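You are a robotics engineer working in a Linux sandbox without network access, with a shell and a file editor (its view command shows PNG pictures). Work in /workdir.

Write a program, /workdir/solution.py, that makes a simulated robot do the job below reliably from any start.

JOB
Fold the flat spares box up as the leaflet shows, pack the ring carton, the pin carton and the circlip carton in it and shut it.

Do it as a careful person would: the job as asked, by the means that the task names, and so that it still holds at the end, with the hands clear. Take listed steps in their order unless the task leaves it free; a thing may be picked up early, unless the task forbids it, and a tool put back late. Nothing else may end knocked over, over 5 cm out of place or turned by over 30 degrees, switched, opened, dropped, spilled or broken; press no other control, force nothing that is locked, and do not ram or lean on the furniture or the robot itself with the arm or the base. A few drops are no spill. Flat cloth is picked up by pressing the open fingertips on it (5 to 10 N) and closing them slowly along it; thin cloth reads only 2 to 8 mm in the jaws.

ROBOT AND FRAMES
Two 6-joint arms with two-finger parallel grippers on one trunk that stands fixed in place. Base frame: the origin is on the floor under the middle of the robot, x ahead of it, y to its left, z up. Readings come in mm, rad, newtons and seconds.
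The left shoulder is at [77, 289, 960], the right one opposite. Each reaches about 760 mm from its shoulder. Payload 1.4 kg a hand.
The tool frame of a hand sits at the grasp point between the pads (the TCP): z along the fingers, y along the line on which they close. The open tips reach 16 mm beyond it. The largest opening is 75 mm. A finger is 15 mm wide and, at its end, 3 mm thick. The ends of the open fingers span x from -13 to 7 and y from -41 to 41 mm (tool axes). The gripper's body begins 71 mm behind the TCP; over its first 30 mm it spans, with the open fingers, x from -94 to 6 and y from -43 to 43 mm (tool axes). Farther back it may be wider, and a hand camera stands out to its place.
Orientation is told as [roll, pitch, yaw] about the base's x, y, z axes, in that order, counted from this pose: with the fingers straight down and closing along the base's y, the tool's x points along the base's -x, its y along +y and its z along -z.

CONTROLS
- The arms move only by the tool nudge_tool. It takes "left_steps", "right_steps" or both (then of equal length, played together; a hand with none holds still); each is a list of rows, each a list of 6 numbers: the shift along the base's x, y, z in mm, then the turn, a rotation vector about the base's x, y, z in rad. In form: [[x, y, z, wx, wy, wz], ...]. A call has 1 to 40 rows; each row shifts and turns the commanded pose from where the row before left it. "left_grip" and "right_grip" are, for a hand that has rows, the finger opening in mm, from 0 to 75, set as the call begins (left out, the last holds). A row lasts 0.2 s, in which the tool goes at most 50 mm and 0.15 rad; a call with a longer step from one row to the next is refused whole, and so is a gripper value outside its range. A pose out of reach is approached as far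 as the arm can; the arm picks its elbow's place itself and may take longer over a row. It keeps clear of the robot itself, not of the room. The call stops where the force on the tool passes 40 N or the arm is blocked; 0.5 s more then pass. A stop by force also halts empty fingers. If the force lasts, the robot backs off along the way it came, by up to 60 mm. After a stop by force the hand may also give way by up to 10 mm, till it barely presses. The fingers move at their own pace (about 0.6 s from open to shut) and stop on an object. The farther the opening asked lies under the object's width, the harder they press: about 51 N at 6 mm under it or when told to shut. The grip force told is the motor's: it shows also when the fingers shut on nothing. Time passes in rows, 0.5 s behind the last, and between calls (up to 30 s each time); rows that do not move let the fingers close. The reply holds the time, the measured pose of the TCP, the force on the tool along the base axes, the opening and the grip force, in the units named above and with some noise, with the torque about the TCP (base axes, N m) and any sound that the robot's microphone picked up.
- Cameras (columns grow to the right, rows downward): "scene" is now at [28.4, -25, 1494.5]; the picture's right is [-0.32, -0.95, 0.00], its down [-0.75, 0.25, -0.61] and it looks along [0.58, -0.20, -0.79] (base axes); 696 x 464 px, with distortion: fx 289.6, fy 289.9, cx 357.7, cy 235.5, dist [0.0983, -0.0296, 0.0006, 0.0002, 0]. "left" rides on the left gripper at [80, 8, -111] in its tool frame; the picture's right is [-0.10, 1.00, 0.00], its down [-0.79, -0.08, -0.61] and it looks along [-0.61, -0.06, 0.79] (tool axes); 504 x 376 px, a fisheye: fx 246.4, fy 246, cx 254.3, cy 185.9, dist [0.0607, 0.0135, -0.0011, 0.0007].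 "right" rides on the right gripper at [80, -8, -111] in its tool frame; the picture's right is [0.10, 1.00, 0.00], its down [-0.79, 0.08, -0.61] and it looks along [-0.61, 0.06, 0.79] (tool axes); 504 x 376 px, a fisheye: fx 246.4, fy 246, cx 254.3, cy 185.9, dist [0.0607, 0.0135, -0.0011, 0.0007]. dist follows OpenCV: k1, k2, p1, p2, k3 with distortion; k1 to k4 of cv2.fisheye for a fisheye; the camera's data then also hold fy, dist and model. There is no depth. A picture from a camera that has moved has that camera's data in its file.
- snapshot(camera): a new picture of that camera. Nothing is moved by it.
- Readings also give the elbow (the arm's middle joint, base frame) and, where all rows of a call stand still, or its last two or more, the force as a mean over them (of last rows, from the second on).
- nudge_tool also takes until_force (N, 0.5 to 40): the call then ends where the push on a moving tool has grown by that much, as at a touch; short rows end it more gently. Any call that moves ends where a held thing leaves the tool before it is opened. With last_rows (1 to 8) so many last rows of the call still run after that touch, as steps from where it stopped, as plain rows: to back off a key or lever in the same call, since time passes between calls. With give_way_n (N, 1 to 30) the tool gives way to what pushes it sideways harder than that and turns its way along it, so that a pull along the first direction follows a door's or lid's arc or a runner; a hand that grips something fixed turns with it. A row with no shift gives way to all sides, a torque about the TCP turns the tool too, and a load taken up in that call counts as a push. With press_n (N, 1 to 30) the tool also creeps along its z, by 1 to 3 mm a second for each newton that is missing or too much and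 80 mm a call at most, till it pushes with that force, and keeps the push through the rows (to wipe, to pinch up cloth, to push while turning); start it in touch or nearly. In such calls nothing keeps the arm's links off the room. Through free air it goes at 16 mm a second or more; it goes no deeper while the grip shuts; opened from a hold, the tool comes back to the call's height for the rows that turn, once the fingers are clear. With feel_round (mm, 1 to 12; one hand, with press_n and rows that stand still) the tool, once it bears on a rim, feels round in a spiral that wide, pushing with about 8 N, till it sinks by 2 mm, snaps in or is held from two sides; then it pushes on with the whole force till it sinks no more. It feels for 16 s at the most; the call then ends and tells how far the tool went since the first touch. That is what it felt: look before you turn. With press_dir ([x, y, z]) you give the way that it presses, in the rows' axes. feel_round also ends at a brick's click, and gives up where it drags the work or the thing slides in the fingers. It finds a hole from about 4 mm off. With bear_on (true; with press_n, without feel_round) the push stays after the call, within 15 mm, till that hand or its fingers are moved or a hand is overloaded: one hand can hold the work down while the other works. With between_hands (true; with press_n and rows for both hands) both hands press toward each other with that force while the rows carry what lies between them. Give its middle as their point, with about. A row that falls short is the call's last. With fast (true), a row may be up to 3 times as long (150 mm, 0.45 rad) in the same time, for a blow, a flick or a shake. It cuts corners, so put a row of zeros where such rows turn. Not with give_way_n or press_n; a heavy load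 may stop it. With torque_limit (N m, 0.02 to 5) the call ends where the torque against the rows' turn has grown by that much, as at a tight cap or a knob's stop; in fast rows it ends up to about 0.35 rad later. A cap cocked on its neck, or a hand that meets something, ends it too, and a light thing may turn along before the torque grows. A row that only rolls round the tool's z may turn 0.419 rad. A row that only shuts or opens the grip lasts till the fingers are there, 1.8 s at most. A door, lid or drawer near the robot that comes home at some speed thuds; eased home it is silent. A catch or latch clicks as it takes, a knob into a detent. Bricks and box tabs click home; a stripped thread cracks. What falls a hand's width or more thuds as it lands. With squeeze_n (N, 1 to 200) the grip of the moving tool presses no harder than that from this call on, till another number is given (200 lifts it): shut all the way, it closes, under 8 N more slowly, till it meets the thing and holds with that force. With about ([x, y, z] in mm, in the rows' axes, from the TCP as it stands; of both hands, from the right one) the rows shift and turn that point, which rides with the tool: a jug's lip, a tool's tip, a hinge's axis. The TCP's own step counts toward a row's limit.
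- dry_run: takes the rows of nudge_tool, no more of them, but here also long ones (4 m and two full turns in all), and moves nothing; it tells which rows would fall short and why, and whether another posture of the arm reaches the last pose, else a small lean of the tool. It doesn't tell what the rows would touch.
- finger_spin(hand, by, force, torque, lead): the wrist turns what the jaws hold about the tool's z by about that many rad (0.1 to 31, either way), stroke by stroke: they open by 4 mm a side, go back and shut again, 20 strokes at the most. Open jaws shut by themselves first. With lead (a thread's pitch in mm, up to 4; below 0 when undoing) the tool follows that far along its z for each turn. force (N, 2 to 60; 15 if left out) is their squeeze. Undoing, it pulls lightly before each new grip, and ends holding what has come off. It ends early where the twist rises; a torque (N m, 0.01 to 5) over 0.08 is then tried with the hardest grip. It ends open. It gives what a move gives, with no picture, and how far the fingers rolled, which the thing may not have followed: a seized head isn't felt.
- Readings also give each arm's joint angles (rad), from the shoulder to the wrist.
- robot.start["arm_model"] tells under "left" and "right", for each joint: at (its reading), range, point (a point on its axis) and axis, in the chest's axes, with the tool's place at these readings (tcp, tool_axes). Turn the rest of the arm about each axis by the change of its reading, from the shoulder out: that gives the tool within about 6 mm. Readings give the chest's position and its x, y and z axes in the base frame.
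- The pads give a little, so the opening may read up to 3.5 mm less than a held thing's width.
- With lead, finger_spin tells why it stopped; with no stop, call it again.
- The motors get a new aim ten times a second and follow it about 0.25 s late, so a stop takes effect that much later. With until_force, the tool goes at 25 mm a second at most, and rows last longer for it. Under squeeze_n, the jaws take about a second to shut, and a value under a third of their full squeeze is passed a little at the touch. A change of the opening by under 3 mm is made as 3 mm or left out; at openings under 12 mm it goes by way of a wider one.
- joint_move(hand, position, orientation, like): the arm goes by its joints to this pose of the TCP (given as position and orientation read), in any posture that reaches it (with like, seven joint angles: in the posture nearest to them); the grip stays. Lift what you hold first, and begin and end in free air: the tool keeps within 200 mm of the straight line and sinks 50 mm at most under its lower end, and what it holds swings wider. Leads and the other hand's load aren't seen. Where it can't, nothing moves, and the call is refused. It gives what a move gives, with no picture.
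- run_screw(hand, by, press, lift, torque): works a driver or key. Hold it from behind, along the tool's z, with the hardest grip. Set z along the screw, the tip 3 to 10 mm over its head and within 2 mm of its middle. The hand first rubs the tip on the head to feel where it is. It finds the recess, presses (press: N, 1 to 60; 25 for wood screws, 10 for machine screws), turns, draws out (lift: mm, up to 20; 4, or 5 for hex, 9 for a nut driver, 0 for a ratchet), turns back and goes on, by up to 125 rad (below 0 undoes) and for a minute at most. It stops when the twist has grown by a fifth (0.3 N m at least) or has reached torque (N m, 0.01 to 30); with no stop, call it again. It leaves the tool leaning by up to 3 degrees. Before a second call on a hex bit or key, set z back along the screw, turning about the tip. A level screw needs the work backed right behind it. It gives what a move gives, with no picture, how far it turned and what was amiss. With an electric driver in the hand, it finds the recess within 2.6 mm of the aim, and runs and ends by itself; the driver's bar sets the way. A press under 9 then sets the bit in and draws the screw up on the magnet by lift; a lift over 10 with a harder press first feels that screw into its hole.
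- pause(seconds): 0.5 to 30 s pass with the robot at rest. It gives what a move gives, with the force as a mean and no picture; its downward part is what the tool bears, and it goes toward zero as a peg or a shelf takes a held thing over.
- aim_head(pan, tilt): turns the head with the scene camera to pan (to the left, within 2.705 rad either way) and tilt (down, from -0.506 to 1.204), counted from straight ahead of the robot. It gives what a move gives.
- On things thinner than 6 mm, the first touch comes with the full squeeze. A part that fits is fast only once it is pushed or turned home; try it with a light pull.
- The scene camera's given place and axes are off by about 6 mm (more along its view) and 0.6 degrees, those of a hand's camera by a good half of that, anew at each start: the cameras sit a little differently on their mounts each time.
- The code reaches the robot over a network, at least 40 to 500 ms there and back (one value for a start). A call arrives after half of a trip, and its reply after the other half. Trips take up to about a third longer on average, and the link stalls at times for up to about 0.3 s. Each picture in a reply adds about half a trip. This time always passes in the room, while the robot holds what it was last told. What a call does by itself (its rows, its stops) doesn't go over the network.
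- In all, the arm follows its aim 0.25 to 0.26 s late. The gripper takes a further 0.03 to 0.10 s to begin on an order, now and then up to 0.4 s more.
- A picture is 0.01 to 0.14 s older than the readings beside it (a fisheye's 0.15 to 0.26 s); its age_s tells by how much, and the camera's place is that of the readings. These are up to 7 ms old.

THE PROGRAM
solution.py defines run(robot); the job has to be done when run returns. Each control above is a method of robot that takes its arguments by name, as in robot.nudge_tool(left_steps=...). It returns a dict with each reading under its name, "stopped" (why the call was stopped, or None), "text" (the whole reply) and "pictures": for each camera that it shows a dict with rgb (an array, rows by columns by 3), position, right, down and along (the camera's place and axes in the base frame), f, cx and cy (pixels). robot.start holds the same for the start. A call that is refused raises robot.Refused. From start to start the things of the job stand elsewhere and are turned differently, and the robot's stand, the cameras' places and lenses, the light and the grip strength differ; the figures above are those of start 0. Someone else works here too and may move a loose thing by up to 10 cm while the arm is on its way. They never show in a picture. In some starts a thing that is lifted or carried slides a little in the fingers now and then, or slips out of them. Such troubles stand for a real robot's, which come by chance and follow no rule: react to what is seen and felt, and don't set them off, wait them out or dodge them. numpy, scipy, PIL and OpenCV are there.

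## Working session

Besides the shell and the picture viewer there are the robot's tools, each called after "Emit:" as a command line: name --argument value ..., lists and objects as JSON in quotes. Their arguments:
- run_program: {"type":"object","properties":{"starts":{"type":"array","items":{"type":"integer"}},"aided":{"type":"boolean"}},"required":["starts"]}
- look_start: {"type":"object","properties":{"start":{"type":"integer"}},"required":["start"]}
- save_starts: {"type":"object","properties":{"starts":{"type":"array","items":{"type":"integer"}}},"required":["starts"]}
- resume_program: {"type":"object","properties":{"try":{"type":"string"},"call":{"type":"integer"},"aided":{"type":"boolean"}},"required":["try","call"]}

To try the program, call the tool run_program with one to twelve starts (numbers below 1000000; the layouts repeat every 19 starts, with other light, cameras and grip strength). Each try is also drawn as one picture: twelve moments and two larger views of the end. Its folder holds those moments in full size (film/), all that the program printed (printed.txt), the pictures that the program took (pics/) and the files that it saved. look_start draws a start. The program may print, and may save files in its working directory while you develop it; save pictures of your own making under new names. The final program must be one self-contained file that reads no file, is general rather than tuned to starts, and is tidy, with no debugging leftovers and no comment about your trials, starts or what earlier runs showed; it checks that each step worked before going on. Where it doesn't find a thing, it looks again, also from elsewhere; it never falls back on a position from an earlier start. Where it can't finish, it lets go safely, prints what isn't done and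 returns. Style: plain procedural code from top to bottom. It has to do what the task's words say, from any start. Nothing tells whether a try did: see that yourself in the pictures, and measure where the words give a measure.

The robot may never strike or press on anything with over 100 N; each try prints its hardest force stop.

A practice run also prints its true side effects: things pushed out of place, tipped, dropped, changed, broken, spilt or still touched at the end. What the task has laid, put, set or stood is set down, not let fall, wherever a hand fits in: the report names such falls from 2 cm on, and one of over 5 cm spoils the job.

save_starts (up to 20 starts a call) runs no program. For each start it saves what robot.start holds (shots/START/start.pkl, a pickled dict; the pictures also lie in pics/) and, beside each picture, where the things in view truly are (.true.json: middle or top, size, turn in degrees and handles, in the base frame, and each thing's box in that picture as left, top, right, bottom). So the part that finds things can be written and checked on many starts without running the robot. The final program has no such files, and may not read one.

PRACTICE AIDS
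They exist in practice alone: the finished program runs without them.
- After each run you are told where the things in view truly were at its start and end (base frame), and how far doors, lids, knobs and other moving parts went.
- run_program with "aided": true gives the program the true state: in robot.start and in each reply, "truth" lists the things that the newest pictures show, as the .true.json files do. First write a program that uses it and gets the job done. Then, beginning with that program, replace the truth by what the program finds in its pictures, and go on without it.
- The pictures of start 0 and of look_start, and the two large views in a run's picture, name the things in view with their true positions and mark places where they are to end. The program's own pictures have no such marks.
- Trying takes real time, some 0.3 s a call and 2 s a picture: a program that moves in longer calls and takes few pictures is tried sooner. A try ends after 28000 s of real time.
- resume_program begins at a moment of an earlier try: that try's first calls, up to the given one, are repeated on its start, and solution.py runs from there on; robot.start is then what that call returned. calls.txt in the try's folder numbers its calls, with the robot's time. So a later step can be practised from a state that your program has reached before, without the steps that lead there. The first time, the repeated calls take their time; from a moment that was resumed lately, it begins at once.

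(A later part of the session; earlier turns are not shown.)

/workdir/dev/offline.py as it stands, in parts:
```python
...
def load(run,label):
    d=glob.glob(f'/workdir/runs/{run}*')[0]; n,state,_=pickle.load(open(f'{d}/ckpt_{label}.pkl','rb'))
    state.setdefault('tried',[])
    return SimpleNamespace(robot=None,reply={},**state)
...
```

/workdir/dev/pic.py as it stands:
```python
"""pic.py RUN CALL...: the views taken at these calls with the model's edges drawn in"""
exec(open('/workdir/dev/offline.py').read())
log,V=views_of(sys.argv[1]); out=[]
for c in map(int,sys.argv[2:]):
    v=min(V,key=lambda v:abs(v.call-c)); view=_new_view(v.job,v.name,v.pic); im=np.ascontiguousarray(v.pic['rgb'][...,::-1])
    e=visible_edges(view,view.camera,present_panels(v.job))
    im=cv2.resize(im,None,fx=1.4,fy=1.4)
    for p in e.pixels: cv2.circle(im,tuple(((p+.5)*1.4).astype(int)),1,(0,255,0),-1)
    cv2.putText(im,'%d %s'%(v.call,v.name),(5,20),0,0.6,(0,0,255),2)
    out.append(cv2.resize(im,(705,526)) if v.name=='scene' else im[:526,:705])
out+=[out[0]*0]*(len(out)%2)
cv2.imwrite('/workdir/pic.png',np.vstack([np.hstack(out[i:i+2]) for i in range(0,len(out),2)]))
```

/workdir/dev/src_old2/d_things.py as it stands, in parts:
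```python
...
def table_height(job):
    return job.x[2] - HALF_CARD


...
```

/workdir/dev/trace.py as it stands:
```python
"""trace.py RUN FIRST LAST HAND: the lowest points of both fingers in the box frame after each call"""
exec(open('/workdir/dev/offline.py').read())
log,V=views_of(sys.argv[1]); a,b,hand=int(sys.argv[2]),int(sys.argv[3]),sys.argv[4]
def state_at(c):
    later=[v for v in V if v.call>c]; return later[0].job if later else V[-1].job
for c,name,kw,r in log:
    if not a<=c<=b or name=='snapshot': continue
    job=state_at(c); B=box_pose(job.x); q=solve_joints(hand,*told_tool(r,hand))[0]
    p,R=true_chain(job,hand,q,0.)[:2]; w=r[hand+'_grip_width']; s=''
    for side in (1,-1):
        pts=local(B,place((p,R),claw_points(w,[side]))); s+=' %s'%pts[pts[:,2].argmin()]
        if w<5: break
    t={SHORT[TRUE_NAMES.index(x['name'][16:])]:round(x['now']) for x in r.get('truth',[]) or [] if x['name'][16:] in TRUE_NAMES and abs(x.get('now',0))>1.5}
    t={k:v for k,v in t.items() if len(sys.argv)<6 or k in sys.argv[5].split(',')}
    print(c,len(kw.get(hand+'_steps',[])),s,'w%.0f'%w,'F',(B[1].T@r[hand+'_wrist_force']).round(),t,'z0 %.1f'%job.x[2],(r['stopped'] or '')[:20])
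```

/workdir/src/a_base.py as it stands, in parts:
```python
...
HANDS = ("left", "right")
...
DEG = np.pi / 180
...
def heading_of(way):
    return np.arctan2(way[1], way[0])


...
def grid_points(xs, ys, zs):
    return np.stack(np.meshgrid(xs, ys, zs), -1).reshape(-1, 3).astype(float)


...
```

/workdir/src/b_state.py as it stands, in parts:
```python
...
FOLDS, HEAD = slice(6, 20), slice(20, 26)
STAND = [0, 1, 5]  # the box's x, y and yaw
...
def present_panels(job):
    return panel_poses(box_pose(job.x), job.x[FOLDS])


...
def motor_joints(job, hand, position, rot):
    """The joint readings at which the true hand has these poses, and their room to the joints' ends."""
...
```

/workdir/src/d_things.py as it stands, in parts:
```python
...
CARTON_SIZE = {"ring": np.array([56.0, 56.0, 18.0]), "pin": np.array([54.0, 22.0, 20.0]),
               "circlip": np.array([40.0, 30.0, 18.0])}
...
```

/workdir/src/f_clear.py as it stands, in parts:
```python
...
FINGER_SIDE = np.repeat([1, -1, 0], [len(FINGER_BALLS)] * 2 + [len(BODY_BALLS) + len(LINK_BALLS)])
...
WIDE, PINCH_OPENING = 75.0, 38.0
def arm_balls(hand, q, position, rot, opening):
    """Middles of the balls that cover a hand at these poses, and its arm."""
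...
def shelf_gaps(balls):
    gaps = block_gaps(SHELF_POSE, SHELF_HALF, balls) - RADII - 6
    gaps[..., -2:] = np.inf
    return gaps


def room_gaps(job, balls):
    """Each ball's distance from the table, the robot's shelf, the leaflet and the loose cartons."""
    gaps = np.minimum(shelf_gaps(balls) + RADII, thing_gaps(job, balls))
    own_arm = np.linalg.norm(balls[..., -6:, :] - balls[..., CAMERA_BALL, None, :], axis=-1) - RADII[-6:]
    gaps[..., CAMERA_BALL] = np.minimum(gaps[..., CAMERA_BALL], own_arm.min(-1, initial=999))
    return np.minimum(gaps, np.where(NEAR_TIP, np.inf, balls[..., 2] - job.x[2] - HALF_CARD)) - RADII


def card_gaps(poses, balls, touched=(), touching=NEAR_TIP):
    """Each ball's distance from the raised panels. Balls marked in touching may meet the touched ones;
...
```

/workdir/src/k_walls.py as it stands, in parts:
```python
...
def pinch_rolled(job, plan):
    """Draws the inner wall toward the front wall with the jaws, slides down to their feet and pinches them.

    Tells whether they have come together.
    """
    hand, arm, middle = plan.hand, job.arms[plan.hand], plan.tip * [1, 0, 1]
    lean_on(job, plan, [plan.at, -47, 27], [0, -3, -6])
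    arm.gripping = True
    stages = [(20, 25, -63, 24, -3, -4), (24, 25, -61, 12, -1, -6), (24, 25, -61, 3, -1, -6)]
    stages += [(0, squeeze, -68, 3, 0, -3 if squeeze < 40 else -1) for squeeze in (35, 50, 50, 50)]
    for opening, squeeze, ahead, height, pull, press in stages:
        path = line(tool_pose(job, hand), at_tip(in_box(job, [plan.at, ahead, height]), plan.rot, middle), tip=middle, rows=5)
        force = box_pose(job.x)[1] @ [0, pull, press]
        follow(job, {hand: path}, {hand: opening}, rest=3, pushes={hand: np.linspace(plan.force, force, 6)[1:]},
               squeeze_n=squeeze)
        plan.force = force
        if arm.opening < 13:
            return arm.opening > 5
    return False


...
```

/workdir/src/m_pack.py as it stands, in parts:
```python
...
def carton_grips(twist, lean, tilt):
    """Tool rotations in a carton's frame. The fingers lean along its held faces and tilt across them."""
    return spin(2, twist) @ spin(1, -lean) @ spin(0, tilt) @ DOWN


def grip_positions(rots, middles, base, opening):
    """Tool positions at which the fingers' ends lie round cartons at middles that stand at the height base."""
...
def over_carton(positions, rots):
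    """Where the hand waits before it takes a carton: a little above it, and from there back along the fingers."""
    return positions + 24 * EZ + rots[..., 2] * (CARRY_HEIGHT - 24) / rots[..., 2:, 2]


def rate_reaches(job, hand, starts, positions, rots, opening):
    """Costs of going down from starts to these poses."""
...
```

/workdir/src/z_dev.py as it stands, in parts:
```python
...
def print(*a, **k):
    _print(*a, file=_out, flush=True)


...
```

Emit:
resume_program --try "097_start71" --call 300 --aided true

```text
start 71: the program ran to its end; ended at 732 s after 49 calls; force stops 0; side effects: none; picture: runs/101_start71/film.png
truly, at the start (base frame, mm): flat spares box middle [301.0, 43.0, 741.0], turned 7.0 degrees; ring carton middle [238.0, -277.0, 749.0], turned -94.0 degrees; flat spares box inside top [301.0, 45.0, 743.0], turned 7.0 degrees; pin carton middle [200.0, -173.0, 750.0], turned 138.0 degrees; circlip carton middle [333.0, -280.0, 749.0], turned -172.0 degrees; flat spares box front wall middle [312.0, -52.0, 741.0], turned to -0.0 degrees (shut 90.0, open 0.0); flat spares box left side middle [181.0, 29.0, 741.0], turned to 0.0 degrees (shut 90.0, open 0.0); flat spares box wall top middle [315.0, -79.0, 741.0], turned to -0.0 degrees (shut 90.0, open 0.0); flat spares box back wall middle [290.0, 138.0, 741.0], turned to -0.0 degrees (shut 90.0, open 0.0); flat spares box left front ear middle [192.0, -68.0, 741.0], turned to -0.0 degrees (shut 90.0, open 0.0); flat spares box inner wall middle [318.0, -106.0, 741.0], turned to -0.0 degrees (shut 90.0, open 0.0); flat spares box left back ear middle [170.0, 124.0, 741.0], turned to 0.0 degrees (shut 90.0, open 0.0); flat spares box right side middle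 [421.0, 57.0, 741.0], turned to 0.0 degrees (shut 90.0, open 0.0); flat spares box right front ear middle [432.0, -40.0, 741.0], turned to -0.0 degrees (shut 90.0, open 0.0); flat spares box right back ear middle [410.0, 151.0, 741.0], turned to 0.0 degrees (shut 90.0, open 0.0); flat spares box lid middle [280.0, 228.0, 741.0], turned to -0.0 degrees (shut 90.0, open 0.0)
truly, at the end (base frame, mm): flat spares box middle [351.0, 39.0, 742.0], turned 14.0 degrees; ring carton middle [238.0, -277.0, 749.0], turned -94.0 degrees; flat spares box inside top [351.0, 40.0, 743.0], turned 14.0 degrees; pin carton middle [200.0, -173.0, 750.0], turned 138.0 degrees; circlip carton middle [333.0, -280.0, 749.0], turned -172.0 degrees; flat spares box lid flap middle [284.0, 302.0, 741.0], turned to 0.0 degrees (shut 90.0, open 0.0); flat spares box right lid wing middle [411.0, 249.0, 742.0], turned to 0.1 degrees (shut 90.0, open 0.0); flat spares box lid middle [305.0, 219.0, 741.0], turned to -0.0 degrees (shut 90.0, open 0.0); flat spares box right back ear middle [401.0, 127.0, 766.0], turned to 79.1 degrees (shut 90.0, open 0.0); flat spares box back wall middle [328.0, 131.0, 742.0], turned to -0.0 degrees (shut 90.0, open 0.0); flat spares box left lid wing middle [198.0, 195.0, 742.0], turned to 0.1 degrees (shut 90.0, open 0.0); flat spares box left back ear middle [265.0, 93.0, 766.0], turned to 78.3 degrees (shut 90.0, open 0.0); leaflet middle [611.0, 130.0, 873.0], turned -87.0 degrees; flat spares box right side middle [445.0, 63.0, 766.0], turned to 88.7 degrees (shut 90.0, open 0.0); flat spares box left front ear middle [303.0, -44.0, 766.0], turned to 89.6 degrees (shut 90.0, open 0.0); flat spares box wall top middle [368.0, -28.0, 790.0], turned to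 80.4 degrees (shut 90.0, open 0.0)
truly, parts that move: flat spares box front wall turns from 90 (shut) to 0 (open) degrees: -0 at the start, -0 to 99.4 on the way, 89.5 at the end; flat spares box left side turns from 90 (shut) to 0 (open) degrees: 0 at the start, 0 to 89.2 on the way, 88.7 at the end; flat spares box wall top turns from 90 (shut) to 0 (open) degrees: -0 at the start, -0 to 90.8 on the way, 80.4 at the end; flat spares box back wall turns from 90 (shut) to 0 (open) degrees: -0 at the start, -0 to -0 on the way, -0 at the end; flat spares box left front ear turns from 90 (shut) to 0 (open) degrees: -0 at the start, -0 to 127.3 on the way, 89.6 at the end; flat spares box inner wall turns from 90 (shut) to 0 (open) degrees: -0 at the start, -0 to 110 on the way, 98.6 at the end; flat spares box left back ear turns from 90 (shut) to 0 (open) degrees: 0 at the start, 0 to 78.3 on the way, 78.3 at the end; flat spares box right side turns from 90 (shut) to 0 (open) degrees: 0 at the start, 0 to 89.2 on the way, 88.7 at the end
```

```bash
cd /workdir; R=$(ls runs | tail -1); grep -v '^$' runs/$R/out.txt | cut -c1-150 | grep -v lean | head -20; python3 dev/trace.py $R 304 345 right fr,rim,in,fe- | cut -c1-150 | sed 's/z0.*//; s/\] \[.*\] w/] w/'
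```

```text
--- lock_front at call 300, clock 638
 300 >> roll inner: r 0.0/1.6 at 0 z [   0.   -0. -100.] hold [ 0. 40.] [-19. -57. -80.] var 0.0 1s
 305 r 71/75 box 350 41 y14 (-4 +1 +1) s- 75 fe- 77 be- 78 s+ 74/77 fe+ 76/73 be+ 79 fr 36 rim 5/12 in 12/1
       pushed 96% 9.3 N  s- 72 fe- 127 s+ 71 fe+ 128 fr 99 rim 40 in 26
   [331] stopped in row 2 (right hand): the held thing left the tool; the commanded pose is now the measured one
 337 r 74/76 box 350 40 y14 (-3 +1 +0) rim 73/78 in 106/101
   [342] heard: click, click
 345 r 74/74 box 351 39 y14 (-4 +1 +0)
--- end at call 345, clock 718
304 14  [   3.1 -161.1   71.8] w66 F [-8. -1.  1.] {'in': 12, 'rim': 5, 'fr': 36, 'fe-': 77} 
306 6  [   0.4 -139.5   51.5] w66 F [-8. -6.  4.] {'in': 14, 'rim': 7, 'fr': 40, 'fe-': 77} 
307 4  [   1.  -122.9   63.4] w66 F [-2. -2. -3.] {'in': 16, 'rim': 8, 'fr': 50, 'fe-': 77} 
308 4  [   4.6 -110.2   70.5] w66 F [-2. -2. -3.] {'in': 16, 'rim': 8, 'fr': 59, 'fe-': 79} 
309 4  [  4.6 -95.3  73.9] w66 F [-9. -5.  1.] {'in': 17, 'rim': 10, 'fr': 67, 'fe-': 82} 
310 4  [  4.3 -79.4  75.8] w66 F [-10.  -6.   0.] {'in': 17, 'rim': 10, 'fr': 75, 'fe-': 85} 
311 4  [  4.  -65.3  76. ] w66 F [-9. -7.  1.] {'in': 16, 'rim': 10, 'fr': 86, 'fe-': 88} 
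312 4  [  3.8 -52.1  72.4] w66 F [-8. -8.  1.] {'in': 19, 'rim': 13, 'fr': 95, 'fe-': 108} 
313 4  [  4.  -39.9  62.1] w66 F [-5. -6.  6.] {'rim': 30, 'in': 26, 'fr': 98, 'fe-': 122} 
314 4  [  3.8 -38.8  58.2] w66 F [-1. -3. 13.] {'rim': 36, 'in': 26, 'fr': 99, 'fe-': 123} 
315 4  [  3.9 -38.2  57.6] w66 F [-1. -3. 14.] {'rim': 37, 'in': 26, 'fr': 99, 'fe-': 125} 
316 4  [  4.2 -37.9  56.1] w66 F [-3. -4. 13.] {'rim': 39, 'in': 26, 'fr': 99, 'fe-': 126} 
317 4  [  4.2 -37.7  55.7] w66 F [ 2. -2. 14.] {'rim': 40, 'in': 26, 'fr': 99, 'fe-': 127} 
318 4  [ -5.8 -47.8  66.6] w66 F [5. 2. 1.] {'rim': 31, 'in': 19, 'fr': 96, 'fe-': 110} 
319 0  [  5.1 -48.   66.8] w66 F [5. 2. 1.] {'rim': 30, 'in': 18, 'fr': 96, 'fe-': 109} 
320 3  [  3.9 -42.2  58.6] w66 F [-2. -3. 12.] {'rim': 39, 'in': 25, 'fr': 96, 'fe-': 115} 
321 3  [  4.9 -44.2  54. ] w66 F [ 1.  1. 25.] {'rim': 41, 'in': 30, 'fr': 96, 'fe-': 118} 
322 0  [  5.1 -44.   51.4] w66 F [-0.  2. 23.] {'rim': 48, 'in': 30, 'fr': 95, 'fe-': 121} 
323 0  [  4.9 -44.2  50. ] w66 F [ 0.  2. 23.] {'rim': 52, 'in': 30, 'fr': 94, 'fe-': 123} 
324 0  [  4.9 -44.4  48.9] w66 F [-1.  1. 21.] {'rim': 55, 'in': 30, 'fr': 94, 'fe-': 124} 
325 4  [  5.7 -48.8  64.5] w66 F [-1. -1. -2.] {'rim': 41, 'in': 20, 'fr': 91, 'fe-': 97} 
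326 0  [  5.4 -47.   65.1] w66 F [-1. -1. -2.] {'rim': 40, 'in': 20, 'fr': 91, 'fe-': 96} 
327 3  [  4.4 -40.9  52.2] w66 F [-7. -5. 10.] {'rim': 44, 'in': 42, 'fr': 91, 'fe-': 97} 
328 3  [  4.2 -49.8  22.8] w66 F [1. 2. 7.] {'rim': 80, 'fr': 88, 'in': 70, 'fe-': 90} 
329 5  [  0.9 -45.4   3.4] w66 F [-8. -1. -0.] {'fr': 88, 'in': 70, 'rim': 85, 'fe-': 89} 
330 8  [  1.8 -49.7  18.5] w26 F [2. 2. 1.] {'in': 70, 'fr': 88, 'rim': 84, 'fe-': 89} 
331 8  [  2.4 -49.1  16.8] w25 F [-0. -0.  1.] {'in': 68, 'fr': 88, 'rim': 87, 'fe-': 90} 
332 8  [  1.1 -47.9   4.1] w24 F [ 1.  0. 12.] {'in': 71, 'fr': 89, 'rim': 91, 'fe-': 90} 
333 8  [  3.2 -63.5   6. ] w9 F [7. 5. 2.] {'fr': 90, 'in': 110, 'rim': 70, 'fe-': 90} 
334 3  [ -3.1 -31.2   2.6] w75 F [ 4.  2. -1.] {'fr': 90, 'in': 106, 'rim': 72, 'fe-': 90} 
335 7  [ -5.2 -32.1  79.6] w75 F [ 0.  1. -2.] {'rim': 72, 'in': 106, 'fr': 90, 'fe-': 90} 
336 3  [ -5.8 -66.2  79.9] w0 F [ 9.  4. -1.] {'rim': 73, 'in': 106, 'fr': 90, 'fe-': 90} 
338 5  [ -9.8 -68.8  56.8] w0 F [-2. -0.  3.] {'rim': 73, 'in': 106, 'fr': 90, 'fe-': 90} 
339 2  [ -9.7 -65.9  50.9] w0 F [-2. -2.  2.] {'rim': 73, 'in': 106, 'fr': 90, 'fe-': 90} 
340 5  [-10.  -65.2  48.7] w0 F [ 0. -1.  7.] {'rim': 76, 'in': 103, 'fr': 90, 'fe-': 90} 
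341 5  [ -9.5 -65.3  48.9] w0 F [6. 2. 7.] {'rim': 79, 'in': 100, 'fr': 90, 'fe-': 90} 
342 5  [ -9.8 -65.8  48.2] w0 F [ 4. -1. 10.] {'rim': 80, 'in': 99, 'fr': 90, 'fe-': 90} 
343 5  [ -1.6 -65.9  53.2] w0 F [ 8.  3. -2.] {'rim': 80, 'in': 99, 'fr': 90, 'fe-': 90} 
344 5  [ -2.6 -63.3  73.4] w0 F [-0. -1. -4.] {'rim': 80, 'in': 99, 'fr': 90, 'fe-': 90} 
```

```bash
cd /workdir; sed -i 's/lean_on(job, plan, \[plan.at, -47, 27\], \[0, -3, -6\])/lean_on(job, plan, [plan.at, -47, 28], [0, -3, -4.5])/' src/k_walls.py; cat src/m_pack.py; grep -v '^$' runs/097_start67/out.txt | sed -n '/--- pack_cartons/,$p' | cut -c1-175 | head -40
```

```text
# ---------------------------------------------------------------- packing

CARTON_SQUEEZE, CARRY_HEIGHT = 7.0, 70.0
CLEAR_MIDDLE, CLEAR_HALF = np.array([0.0, 4.0]), np.array([83.0, 53.0])  # the floor that wings and flap leave free


def carton_grips(twist, lean, tilt):
    """Tool rotations in a carton's frame. The fingers lean along its held faces and tilt across them."""
    return spin(2, twist) @ spin(1, -lean) @ spin(0, tilt) @ DOWN


def grip_positions(rots, middles, base, opening):
    """Tool positions at which the fingers' ends lie round cartons at middles that stand at the height base."""
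    claws = turned(rots, claw_points(0))
    lowest = claws[..., 2].min(-1)
    low = (claws[..., 2] < lowest[..., None] + 9)[..., None]
    positions = middles - (claws * low).sum(-2) / low.sum(-2)
    positions[..., 2] = base + 3.5 - lowest + np.abs(rots[..., 2, 1]) * opening / 2
    return positions


def floor_slots(job, name):
    """Places (u, v, turn) on the box's floor for a carton, and their costs, which are least at the box's ends."""
    size = CARTON_SIZE[name]
    slots = grid_points(np.arange(-72, 73, 8), [-20, -8, 4, 16, 28], np.arange(4) * np.pi / 2)
    half = np.abs(spin(2, slots[:, 2]) @ size)[:, :2] / 2
    spare = CLEAR_HALF - np.abs(slots[:, :2] - CLEAR_MIDDLE) - half
    costs = 0.03 * spare[:, 0] + 0.1 * (half[:, 0] - half.min()) + 0.01 * np.abs(slots[:, 1] - CLEAR_MIDDLE[1])
    for other, (middle, axes) in job.packed.items():
        gaps = np.abs(slots[:, :2] - middle[:2]) - half - (np.abs(axes) @ CARTON_SIZE[other])[:2] / 2
        costs += crowding(gaps.max(1), 5, 16)
    keep = (spare.min(1) > 4) & (costs < 5)
    return slots[keep], costs[keep] - costs[keep].min(initial=5)


def table_slots(job, name):
    """Free places (u, v, turn) on the table from which a carton is easy to take, and their costs."""
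    spots = grid_points(np.arange(275, 520, 15), np.arange(-330, 330, 15), [job.x[2]])
    spots = spots[[cv2.pointPolygonTest(job.footing, (x, y), True) > -8 for x, y, _ in spots]]
    others = SimpleNamespace(**{**vars(job), "packed": [name, *job.packed]})
    card = [panel_distance(panel, pose, spots + up * EZ) for panel, pose in zip(PANELS, present_panels(job)) for up in (0, 40)]
    costs = (crowding(np.min(card + [thing_gaps(others, spots)], 0), 55, 95)
             + ((spots[:, 0] - 380) / 150) ** 2 + np.linalg.norm(spots - job.cartons[name][0], axis=1) / 400)
    best = np.argsort(costs)[:12]
    turns = np.arange(0, 360, 20) * DEG
    slots = [[u, v, angle] for u, v, _ in local(box_pose(job.x), spots[best]) for angle in turns]
    return np.reshape(slots, (-1, 3)), np.repeat(costs[best], len(turns))


def over_carton(positions, rots):
    """Where the hand waits before it takes a carton: a little above it, and from there back along the fingers."""
    return positions + 24 * EZ + rots[..., 2] * (CARRY_HEIGHT - 24) / rots[..., 2:, 2]


def rate_reaches(job, hand, starts, positions, rots, opening):
    """Costs of going down from starts to these poses."""
    paths = np.stack([starts, positions + 24 * EZ, positions], 1)
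    rated = path_costs(job, hand, paths, np.repeat(rots[:, None], 3, 1), opening, [present_panels(job)] * 3, np.zeros(3))
    balls = local(box_pose(job.x), rated.balls[:, -1])
    for name, pose in job.packed.items():
        gaps = block_gaps(pose, CARTON_SIZE[name] / 2, balls) - RADII
        rated.costs += crowding(gaps.min(1, initial=99), 2, 8)
    costs = np.full(len(positions), np.inf)
    costs[rated.keep] = rated.costs
    return costs


def plan_pack(job, move):
    size, (middle, axes) = CARTON_SIZE[move.name], job.cartons[move.name]
    slots, slot_costs = move.slots(job, move.name)
    leans = np.arange(-49, 50, 7) * DEG
    twists, tilts, _ = grid_points([0, -12, 12], [0, -8, 8, -15, 15], [0]).T * DEG
    slot, drop_lean = np.divmod(np.arange(len(slots) * len(leans)), len(leans))
    best = NO_PLAN
    for hand in HANDS if len(slots) else ():
        for quarter in range(4):
            width = size[1 - quarter % 2]
            opening = min(width + 24, WIDE)
            grips = carton_grips(twists[:, None] + quarter * np.pi / 2, leans, tilts[:, None])
            picks = axes @ grips.reshape(-1, 3, 3)
            ends = grip_positions(picks, middle, table_height(job), opening)
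            pick_costs = (rate_reaches(job, hand, over_carton(ends, picks), ends, picks, opening).reshape(-1, len(leans))
                          + leans ** 2 + ((twists / (12 * DEG)) ** 2 + (tilts * (width + 16) / 7) ** 2)[:, None])
            askew = pick_costs.min(1).argmin()
            if pick_costs.min() >= best.total:
                continue
            turns = spin(2, slots[slot, 2]) @ grips[askew, drop_lean]
            drops = box_pose(job.x)[1] @ turns
            ends = grip_positions(drops, in_box(job, slots[slot] * [1, 1, 0]), job.x[2] + HALF_CARD, width + 9)
            costs = (rate_reaches(job, hand, ends + CARRY_HEIGHT * EZ, ends, drops, width + 9) + slot_costs[slot]
                     + pick_costs[askew, :, None] + ((leans[:, None] - leans[drop_lean]) / (12 * DEG)) ** 2)
            i, k = np.unravel_index(costs.argmin(), costs.shape)
            if costs[i, k] < best.total:
                best = SimpleNamespace(hand=hand, total=costs[i, k], width=width, opening=opening,
                                       rot=axes @ grips[askew, i], slot=slots[slot[k]], drop_rot=turns[k])
    return best


def pick_carton(job, name, plan):
    """Takes a carton up. Returns False if it lies elsewhere than the plan thought."""
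    hand, (middle, axes) = plan.hand, job.cartons[name]
    position = grip_positions(plan.rot, middle, table_height(job), plan.opening)
    travel(job, hand, (over_carton(position, plan.rot), plan.rot), plan.opening)
    wait(job, 0.5)
    if not find_carton(job, take_view(job, hand), name, middle, 130):
        del job.cartons[name]
        return False
    order = 4 if name == "ring" else 2
    twist = wrap(order * heading_of(axes.T @ job.cartons[name][1][:, 0])) / order
    if np.linalg.norm(job.cartons[name][0] - middle) > 22 or abs(twist) > 14 * DEG:
        return False
    middle, axes, rot = job.cartons[name][0], spin(2, twist) @ axes, spin(2, twist) @ plan.rot
    position = grip_positions(rot, middle, table_height(job), plan.opening)
    slide(job, hand, (position + 24 * EZ, rot), 14)
    settle(job, hand, (position + 24 * EZ, rot))
    slide(job, hand, (position, rot), 7)
    del job.cartons[name]
    shut_jaws(job, hand, CARTON_SQUEEZE)
    check_load(job, plan)
    job.arms[hand].load = local(tool_pose(job, hand), place((middle, axes), CARTON_POINTS * CARTON_SIZE[name]))
    slide(job, hand, (position + 24 * EZ, rot), 10)
    slide(job, hand, (over_carton(position, rot), rot), 14)
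    check_load(job, plan)
    return True


def check_load(job, plan):
    if not plan.width - 6 < job.arms[plan.hand].opening < plan.width + 7:
        raise Failed("a carton is not in the jaws")


def drop_pose(job, plan):
    """The point of the tool and its load that will touch the floor first, where it is to be, and the tool's rotation."""
    rot = box_pose(job.x)[1] @ plan.drop_rot
    load = job.arms[plan.hand].load
    lowest = min((load @ rot[2]).min(), rot[2] @ lowest_point(rot))
    tip = load.mean(0) + (lowest - load.mean(0) @ rot[2]) * rot[2]
    return in_box(job, [*plan.slot[:2], HALF_CARD]), rot, tip


def pack_carton(job, move, plan):
    hand = plan.hand
    if job.arms[hand].holds is not None:
        stand_off(job, hand)
    park(job, OTHER[hand])
    if not pick_carton(job, move.name, plan):
        return
    point, rot, tip = drop_pose(job, plan)
    travel(job, hand, at_tip(point + CARRY_HEIGHT * EZ, rot, tip))
    check_load(job, plan)
    glance(job, hand)
    point, rot, tip = drop_pose(job, plan)
    settle(job, hand, at_tip(point + 58 * EZ, rot, tip), tip)
    slide(job, hand, at_tip(point + 18 * EZ, rot, tip), 12, tip=tip)
    check_load(job, plan)
    touch_down(job, hand, point, rot, tip)
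    through(job, hand, [tip_place(job, hand, tip) + 0.5 * EZ] * 2, rot, tip)
    open_jaws(job, hand, job.arms[hand].opening + 10)
    slide(job, hand, at_tip(point + (CARRY_HEIGHT + 10) * EZ, rot, tip), 12, tip=tip)
    loosen(job, 1.5)
    find_carton(job, look(job, hand), move.name, point, 60)


def lies_inside(job, name):
    corners = local(box_pose(job.x), place(job.cartons[name], CARTON_POINTS * CARTON_SIZE[name]))
    return (np.abs(corners[:, :2] - CLEAR_MIDDLE) < CLEAR_HALF + 5).all()


def pack_move(job, name):
    """A carton that lies too near or too far to be packed in one go is first put down at a better place."""
    move = SimpleNamespace(planner=plan_pack, player=pack_carton, liked=FLAT_STANDS + WING_STANDS, fair=3.0,
                           panel="lid", name=name, slots=floor_slots)
    if not 280 < job.cartons[name][0][0] < 520 and plan_pack(job, move).total > move.fair:
        move.slots, move.fair = table_slots, np.inf
    return move


def pack_cartons(job):
    for name in CARTON_SIZE:
        for attempt in range(9):
            if name not in job.cartons:
                let_go(job)
                if search_cartons(job, [name]):
                    raise Failed(f"the {name} carton was not found")
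            if lies_inside(job, name):
                box, (middle, axes) = box_pose(job.x), job.cartons[name]
                job.packed[name] = local(box, middle), box[1].T @ axes
                break
            try_move(job, pack_move(job, name), attempt // 2)
        else:
            raise Failed(f"the {name} carton is not in the box")


--- pack_cartons at call 496, clock 1067
 496 >> pack lid: r 0.0/0.1 at [-48.   4.   0.] z [   0.   -0. -100.] hold [0, 0] [  0.   0. 100.] var 0.0 1s
 513 r 88/109 box 378 56 y23 (+2 -7 +0) bk 20/24
 524 !! the hands cannot get at the box 
 530 A 271/276 box 378 56 y23 (-0 -2 +0)
 530 !! the hands cannot get at the box 
 534 A 269/277 box 378 56 y23 (-0 -2 +0)
 534 !! the hands cannot get at the box 
 538 A 267/277 box 378 56 y23 (-0 -2 +1)
 538 !! the hands cannot get at the box 
 542 A 268/276 box 378 56 y23 (-0 -2 +1)
 542 !! the hands cannot get at the box 
 546 A 267/276 box 378 56 y23 (-0 -2 +0)
 546 !! the hands cannot get at the box 
 550 A 268/276 box 378 56 y23 (-0 -2 +0)
 550 !! the hands cannot get at the box 
 554 A 266/276 box 378 56 y23 (-0 -2 +0)
 554 !! the hands cannot get at the box 
 558 A 264/275 box 378 56 y23 (-0 -2 +0)
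 558 !! the hands cannot get at the box 
 562 A 266/276 box 378 56 y23 (-0 -2 +0)
 562 !! the pin carton is not in the box 
Traceback (most recent call last):
  File "solution.py", line 3191, in run
  File "solution.py", line 2879, in pack_cartons
<run_path>.Failed: the pin carton is not in the box
--- fail at call 562, clock 1187
```

```bash
cd /workdir; sed -n '1,/^def let_go/p' src/j_slide.py
```

```text
# ---------------------------------------------------------------- sliding the box to where the hands can work

def stand_poses(job, stands):
    """Poses of the box for rows of x, y and yaw."""
    return np.concatenate([stands[..., :2], np.full_like(stands[..., :1], job.x[2])], -1), spin(2, stands[..., 2])


def stand_costs(job, stands):
    """Rates places for the box by its room from other things and by how well the table bears its floor."""
    poses = panel_poses((np.zeros(3), np.eye(3)), job.x[FOLDS])
    outline = np.vstack([place(pose, EDGES.at[EDGES.panel == k][::4]) for k, pose in enumerate(poses)])
    origins, rots = stand_poses(job, stands)
    points = origins[..., None, :] + turned(rots, outline)
    floor = origins[..., None, :] + turned(rots, grid_points([-WALL_U, WALL_U], [-WALL_V, WALL_V], [0]))
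    return (crowding(thing_gaps(job, points).min(-1), 8, 28) + 3 * (~on_table(job, floor)).sum(-1)
            + crowding(block_gaps(SHELF_POSE, SHELF_HALF, points).min(-1), 4, 40))


def wall_pinches(job):
    """Spots and tool rotations, in the box frame, at which a standing wall can be pinched, and what they cost."""
    leans = np.arange(-40, 41, 10)
    if job.locked:
        walls = [(HOLD_SPOTS["front"][::2], tool_choices(np.pi / 2, [0], leans, [90, 270]))]
    else:
        walls = [(grid_points([s * (WALL_U + 24 / np.tan(fold(job, "side" + TAG[s])))], [-30, 0, 30], [24]),
                  tool_choices(heading_of(-s * EX), [12, 0, -10], leans, [90, 270]))
                 for s in (-1, 1) if fold(job, "side" + TAG[s]) > 62 * DEG]
    pairs = [(spot, rot) for spots, rots in walls for spot in spots for rot in rots]
    return np.reshape([p[0] for p in pairs], (-1, 3)), np.reshape([p[1] for p in pairs], (-1, 3, 3))


def slide_pieces(job, route):
    """Splits a route of the box into pieces that one pinch each can do. Returns None if it cannot be done."""
    spots, rots = wall_pinches(job)
    held = spots - np.einsum("nij,nj->ni", rots, lowest_point(rots) * [1, 0, 1])
    origins, axes = stand_poses(job, route)
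    positions, turns = origins + np.einsum("kij,nj->nki", axes, held), axes @ rots[:, None]
    touched = FRONT_PANELS if job.locked else ("side-", "side+")
    balls = arm_balls("left", np.zeros((len(rots), 6)), positions[:, 0], turns[:, 0], PINCH_OPENING)
    gaps = card_gaps(present_panels(job), balls, touched, FINGER_SIDE != 0)[:, :-len(LINK_BALLS)].min(1)
    costs = np.full((2,) + positions.shape[:2], np.inf)
    for i, hand in enumerate(HANDS):
        for k in range(len(route)):
            rated = path_costs(job, hand, positions[:, k, None], turns[:, k, None], PINCH_OPENING, [], np.zeros(3))
            costs[i, rated.keep, k] = rated.costs + (crowding(gaps, 3, 10) + 2 * (1 + rots[:, 2, 2]))[rated.keep]
    pieces, first = [], 0
    while first < len(route) - 1:
        worst = np.maximum.accumulate(costs[..., first:], -1)
        steps = (worst < 3).sum(-1) - 1
        if steps.max() < 1 or len(pieces) > 3:
            return None
        i, n = np.unravel_index(worst[..., steps.max()].argmin(), steps.shape)
        pieces.append(SimpleNamespace(hand=HANDS[i], spot=spots[n], rot=rots[n],
                                      route=route[first:first + steps.max() + 1]))
        first += steps.max()
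    return pieces


def plan_slide(job, goal):
    """A clear way for the box to the place goal, as pieces, or None."""
    start, count = job.x[STAND], 120
    moves = np.tile([*(goal - start)[:2], wrap(goal[2] - start[2])], (count, 1))
    if abs(moves[0, 2]) > 2:
        moves[::2, 2] -= np.sign(moves[0, 2]) * 2 * np.pi
    share = np.linspace(0, 1, int(np.linalg.norm(moves[0] * [1, 1, 300]) / 22) + 6)[:, None]
    waves, bows = np.sin(np.pi * share * [1, 2, 3]) / [1, 2, 3], np.zeros((3, 3))
    for spread in (1, 0.6, 0.3, 0.15):
        bows = bows + job.random.normal(0, spread, (count, 3, 3)) * np.linspace(0, 1, count)[:, None, None] * [80, 80, 0.3]
        routes = start + share * moves[:, None] + waves @ bows
        crowded = stand_costs(job, routes)
        crowded -= crowded[0, 0] * (1 - share[:, 0]) ** 2
        lengths = np.linalg.norm(np.diff(routes, axis=1) * [1, 1, 200], axis=-1).sum(1)
        ranks = np.argsort(crowded.max(1) + crowded.mean(1) + lengths / 200)
        for k in ranks[:2]:
            pieces = slide_pieces(job, routes[k]) if crowded[k].max() < 2.5 else None
            if pieces:
                return pieces
        bows, moves = bows[ranks[0]], moves[[ranks[0]] * count]
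    return None


def slide_box(job, piece):
    """Pinches a wall and slides the box along a route."""
    hand = piece.hand
    park(job, OTHER[hand])
    pinch_wall(job, hand, piece.spot, box_pose(job.x)[1] @ piece.rot)
    tool, box, thickness = tool_pose(job, hand), box_pose(job.x), job.arms[hand].opening
    held = local(box, tool[0]), box[1].T @ tool[1]
    share = np.linspace(0, 1, 2 * len(piece.route))
    route = between(piece.route, share * (len(piece.route) - 1))
    off = job.x[STAND] - route[0]
    origins, axes = stand_poses(job, route + np.outer(1 - share, [*off[:2], wrap(off[2])]))
    origins[:-1, 2] += 3
    stopped = follow(job, {hand: (origins + axes @ held[0], axes @ held[1])})
    tool = tool_pose(job, hand)
    rot = tool[1] @ held[1].T
    job.x[STAND] = *(tool[0] - rot @ held[0])[:2], heading_of(rot[:, 0])
    loosen(job, 6, 3 * DEG)
    if stopped or job.arms[hand].opening < thickness - 1.2:
        raise Failed("the box did not follow the hand")
    stand_off(job, hand)
    aim_head(job, heading_of(job.x))
    glance(job, hand)


def imagined(job, stand):
    """A copy of the job with the box at another place and both hands free."""
    trial = twin(job)
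    trial.x[STAND] = stand
    trial.arms = {hand: SimpleNamespace(**{**vars(arm), "holds": None}) for hand, arm in job.arms.items()}
    return trial


def stands_to_try(job, liked):
    """Free places for the box, well apart, from those nearest to a liked one or to its mirror image on."""
    liked = liked + [(x, -y, 180 - yaw) for x, y, yaw in liked]
    stands = grid_points(np.arange(260, 541, 15), np.arange(-300, 301, 15), np.arange(-180, 180, 7.5) * DEG)

    def apart(other):
        offsets = stands - other
        return np.hypot(np.hypot(offsets[:, 0], 0.6 * offsets[:, 1]), 130 * wrap(offsets[:, 2]))

    ranks = np.min([apart([x, y, yaw * DEG]) for x, y, yaw in liked], 0) + 0.12 * apart(job.x[STAND])
    ranks += 25 * (np.cos(stands[:, 2]) * np.cos(job.x[5]) < 0)
    nearest = np.argsort(ranks)[:12000]
    stands, ranks = stands[nearest], ranks[nearest]
    costs = stand_costs(job, stands)
    ranks = np.where(costs < 1.5, ranks + 25 * costs, np.inf)
    picks = []
    while len(picks) < 80 and np.isfinite(ranks.min()):
        picks.append(stands[ranks.argmin()])
        ranks[apart(picks[-1]) < 32] = np.inf
    return picks


def slide_for(job, move, total):
    """The pieces of a slide to a place at which a move costs clearly less than total; none if there is no such place."""
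    best, pieces = total - 1, []
    for tried, stand in enumerate(stands_to_try(job, move.liked)):
        if best < move.fair - 1 + 0.12 * tried and (pieces or tried > 24):
            break
        total = move.planner(imagined(job, stand), move).total
        way = plan_slide(job, stand) if total < best else None
        if way:
            best, pieces = total, way
    return pieces


def find_plan(job, move):
    """Plans a move. Where the hands cannot do it well, the box is first slid to a better place."""
    plan = move.planner(job, move)
    for _ in range(3):
        pieces = slide_for(job, move, plan.total) if plan.total > move.fair and len(wall_pinches(job)[0]) else []
        if not pieces:
            break
        for piece in pieces:
            slide_box(job, piece)
        plan = move.planner(job, move)
    if plan is NO_PLAN:
        raise Failed("the hands cannot get at the box")
    return plan


def let_go(job):
```

```bash
cd /workdir; ./build.py all; cat > dev/whypin.py <<'EOF'
exec(open('/workdir/dev/offline.py').read())
job=load(sys.argv[1],sys.argv[2]); name=sys.argv[3]
print({k:(v[0].round(),round(heading_of(v[1][:,0])/DEG)) for k,v in job.cartons.items()}, job.x[STAND]/[1,1,DEG], job.x[FOLDS]/DEG)
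size,(middle,axes)=CARTON_SIZE[name],job.cartons[name]
res=[]
for hand in HANDS:
  for quarter in range(4):
    width=size[1-quarter%2]
    for opening in (min(width+24,WIDE),min(width+14,WIDE)):
      g=grid_points(np.arange(-24,25,6),np.arange(-63,64,7),np.arange(-35,36,5))*DEG
      picks=axes@carton_grips(g[:,0]+quarter*np.pi/2,g[:,1],g[:,2]); ends=grip_positions(picks,middle,table_height(job),opening)
      q,room=motor_joints(job,hand,ends,picks); balls=arm_balls(hand,q,ends,picks,opening)
      sh=(shelf_gaps(balls)/ np.where(FINGER_SIDE != 0, 1.0, 2.0)).min(1); rg=(room_gaps(job,balls)/ np.where(FINGER_SIDE != 0, 1.0, 2.0)).min(1); cg=card_gaps(present_panels(job),balls).min(1)
      c=rate_reaches(job,hand,over_carton(ends,picks),ends,picks,opening)
      tot=c+g[:,1]**2+(g[:,0]/(12*DEG))**2+(g[:,2]*(width+16)/7)**2
      i=tot.argmin()
      score=np.minimum(np.minimum(room*40,rg),cg); k=score.argmax()
      print(hand,quarter,width,opening,'best %.1f (reach %.1f)'%(tot[i],c[i]),(g[i]/DEG).round(),'| roomiest',(g[k]/DEG).round(),'room %.2f shelf %.0f things %.0f card %.0f c %.1f'%(room[k],sh[k],rg[k],cg[k],c[k]))
EOF
python3 dev/whypin.py 097_start67 524 pin; python3 dev/pic.py 097_start67 528; grep -n "class\|^def " src/d_things.py
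```

```text
{'circlip': (array([ 423., -123.,  746.]), 87), 'pin': (array([200., -95., 748.]), 21), 'ring': (array([334.,  33., 747.]), 114)} [377.7  50.2  23.3] [ 88.2  89.4  87.9  87.3  88.   91.2  90.7  77.7 101.   23.9  17.   48.5  88.8  88.6]
left 0 22.0 46.0 best inf (reach inf) [-24. -63. -35.] | roomiest [ 18. -21.  20.] room 0.28 shelf 0 things 0 card 0 c inf
left 0 22.0 36.0 best inf (reach inf) [-24. -63. -35.] | roomiest [ 24. -21.  25.] room 0.20 shelf 5 things 2 card -1 c inf
left 1 54.0 75.0 best inf (reach inf) [-24. -63. -35.] | roomiest [-24. -28.  35.] room -0.12 shelf 5 things 4 card -4 c inf
left 1 54.0 68.0 best inf (reach inf) [-24. -63. -35.] | roomiest [-24. -28.  35.] room -0.12 shelf 8 things 2 card -4 c inf
left 2 22.0 46.0 best inf (reach inf) [-24. -63. -35.] | roomiest [ -6.  42. -10.] room 0.04 shelf 4 things 4 card 4 c inf
left 2 22.0 36.0 best inf (reach inf) [-24. -63. -35.] | roomiest [ -6.  42. -10.] room 0.04 shelf 4 things 2 card 4 c inf
left 3 54.0 75.0 best 38.9 (reach 7.4) [ 24. -14. -30.] | roomiest [ 24. -21. -25.] room 0.23 shelf 7 things 5 card 21 c inf
left 3 54.0 68.0 best inf (reach inf) [-24. -63. -35.] | roomiest [ 24. -21. -20.] room 0.18 shelf 4 things 3 card 25 c inf
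right 0 22.0 46.0 best 12.1 (reach 7.5) [-18. -35.  15.] | roomiest [ 18. -21.  35.] room 0.66 shelf 4 things 4 card 3 c 7.2
right 0 22.0 36.0 best 21.9 (reach 8.6) [ 18. -21.  35.] | roomiest [ 18. -21.  35.] room 0.67 shelf 4 things 1 card 3 c 8.6
right 1 54.0 75.0 best 47.3 (reach 18.4) [12. 42. 30.] | roomiest [12. 42. 35.] room 0.17 shelf 11 things 6 card 23 c inf
right 1 54.0 68.0 best 31.4 (reach 9.5) [18. 42. 25.] | roomiest [24. 35. 35.] room 0.17 shelf 6 things 6 card 19 c inf
right 2 22.0 46.0 best inf (reach inf) [-24. -63. -35.] | roomiest [-24.  35.  20.] room -0.32 shelf -10 things -10 card -9 c inf
right 2 22.0 36.0 best inf (reach inf) [-24. -63. -35.] | roomiest [-24.  35.  20.] room -0.32 shelf -9 things -9 card -10 c inf
right 3 54.0 75.0 best 8.5 (reach 1.0) [ 24. -35. -10.] | roomiest [ 18. -35. -10.] room 0.79 shelf 9 things 7 card 40 c 9.8
right 3 54.0 68.0 best 6.9 (reach 1.8) [ 24. -35.  -5.] | roomiest [ 24. -28. -10.] room 0.79 shelf 4 things 4 card 32 c 1.5
10:def table_map(job, view, middle, reach, step, height):
29:def soft(values, width):
33:def card_likeness(chart):
38:def shadow_of(chart, points):
43:def match_shape(chart, likeness, shapes, near, reach, yaws, ring):
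66:def find_box(job, view, near, reach, yaws):
74:def find_leaflet(job, view):
93:def find_table(job, view):
103:def note_footing(job):
111:def on_table(job, points):
116:def carton_likeness(chart, name):
123:def find_carton(job, view, name, near, reach):
144:def block_gaps(pose, half, points):
148:def leaflet_gaps(job, points):
155:def thing_gaps(job, points):
```

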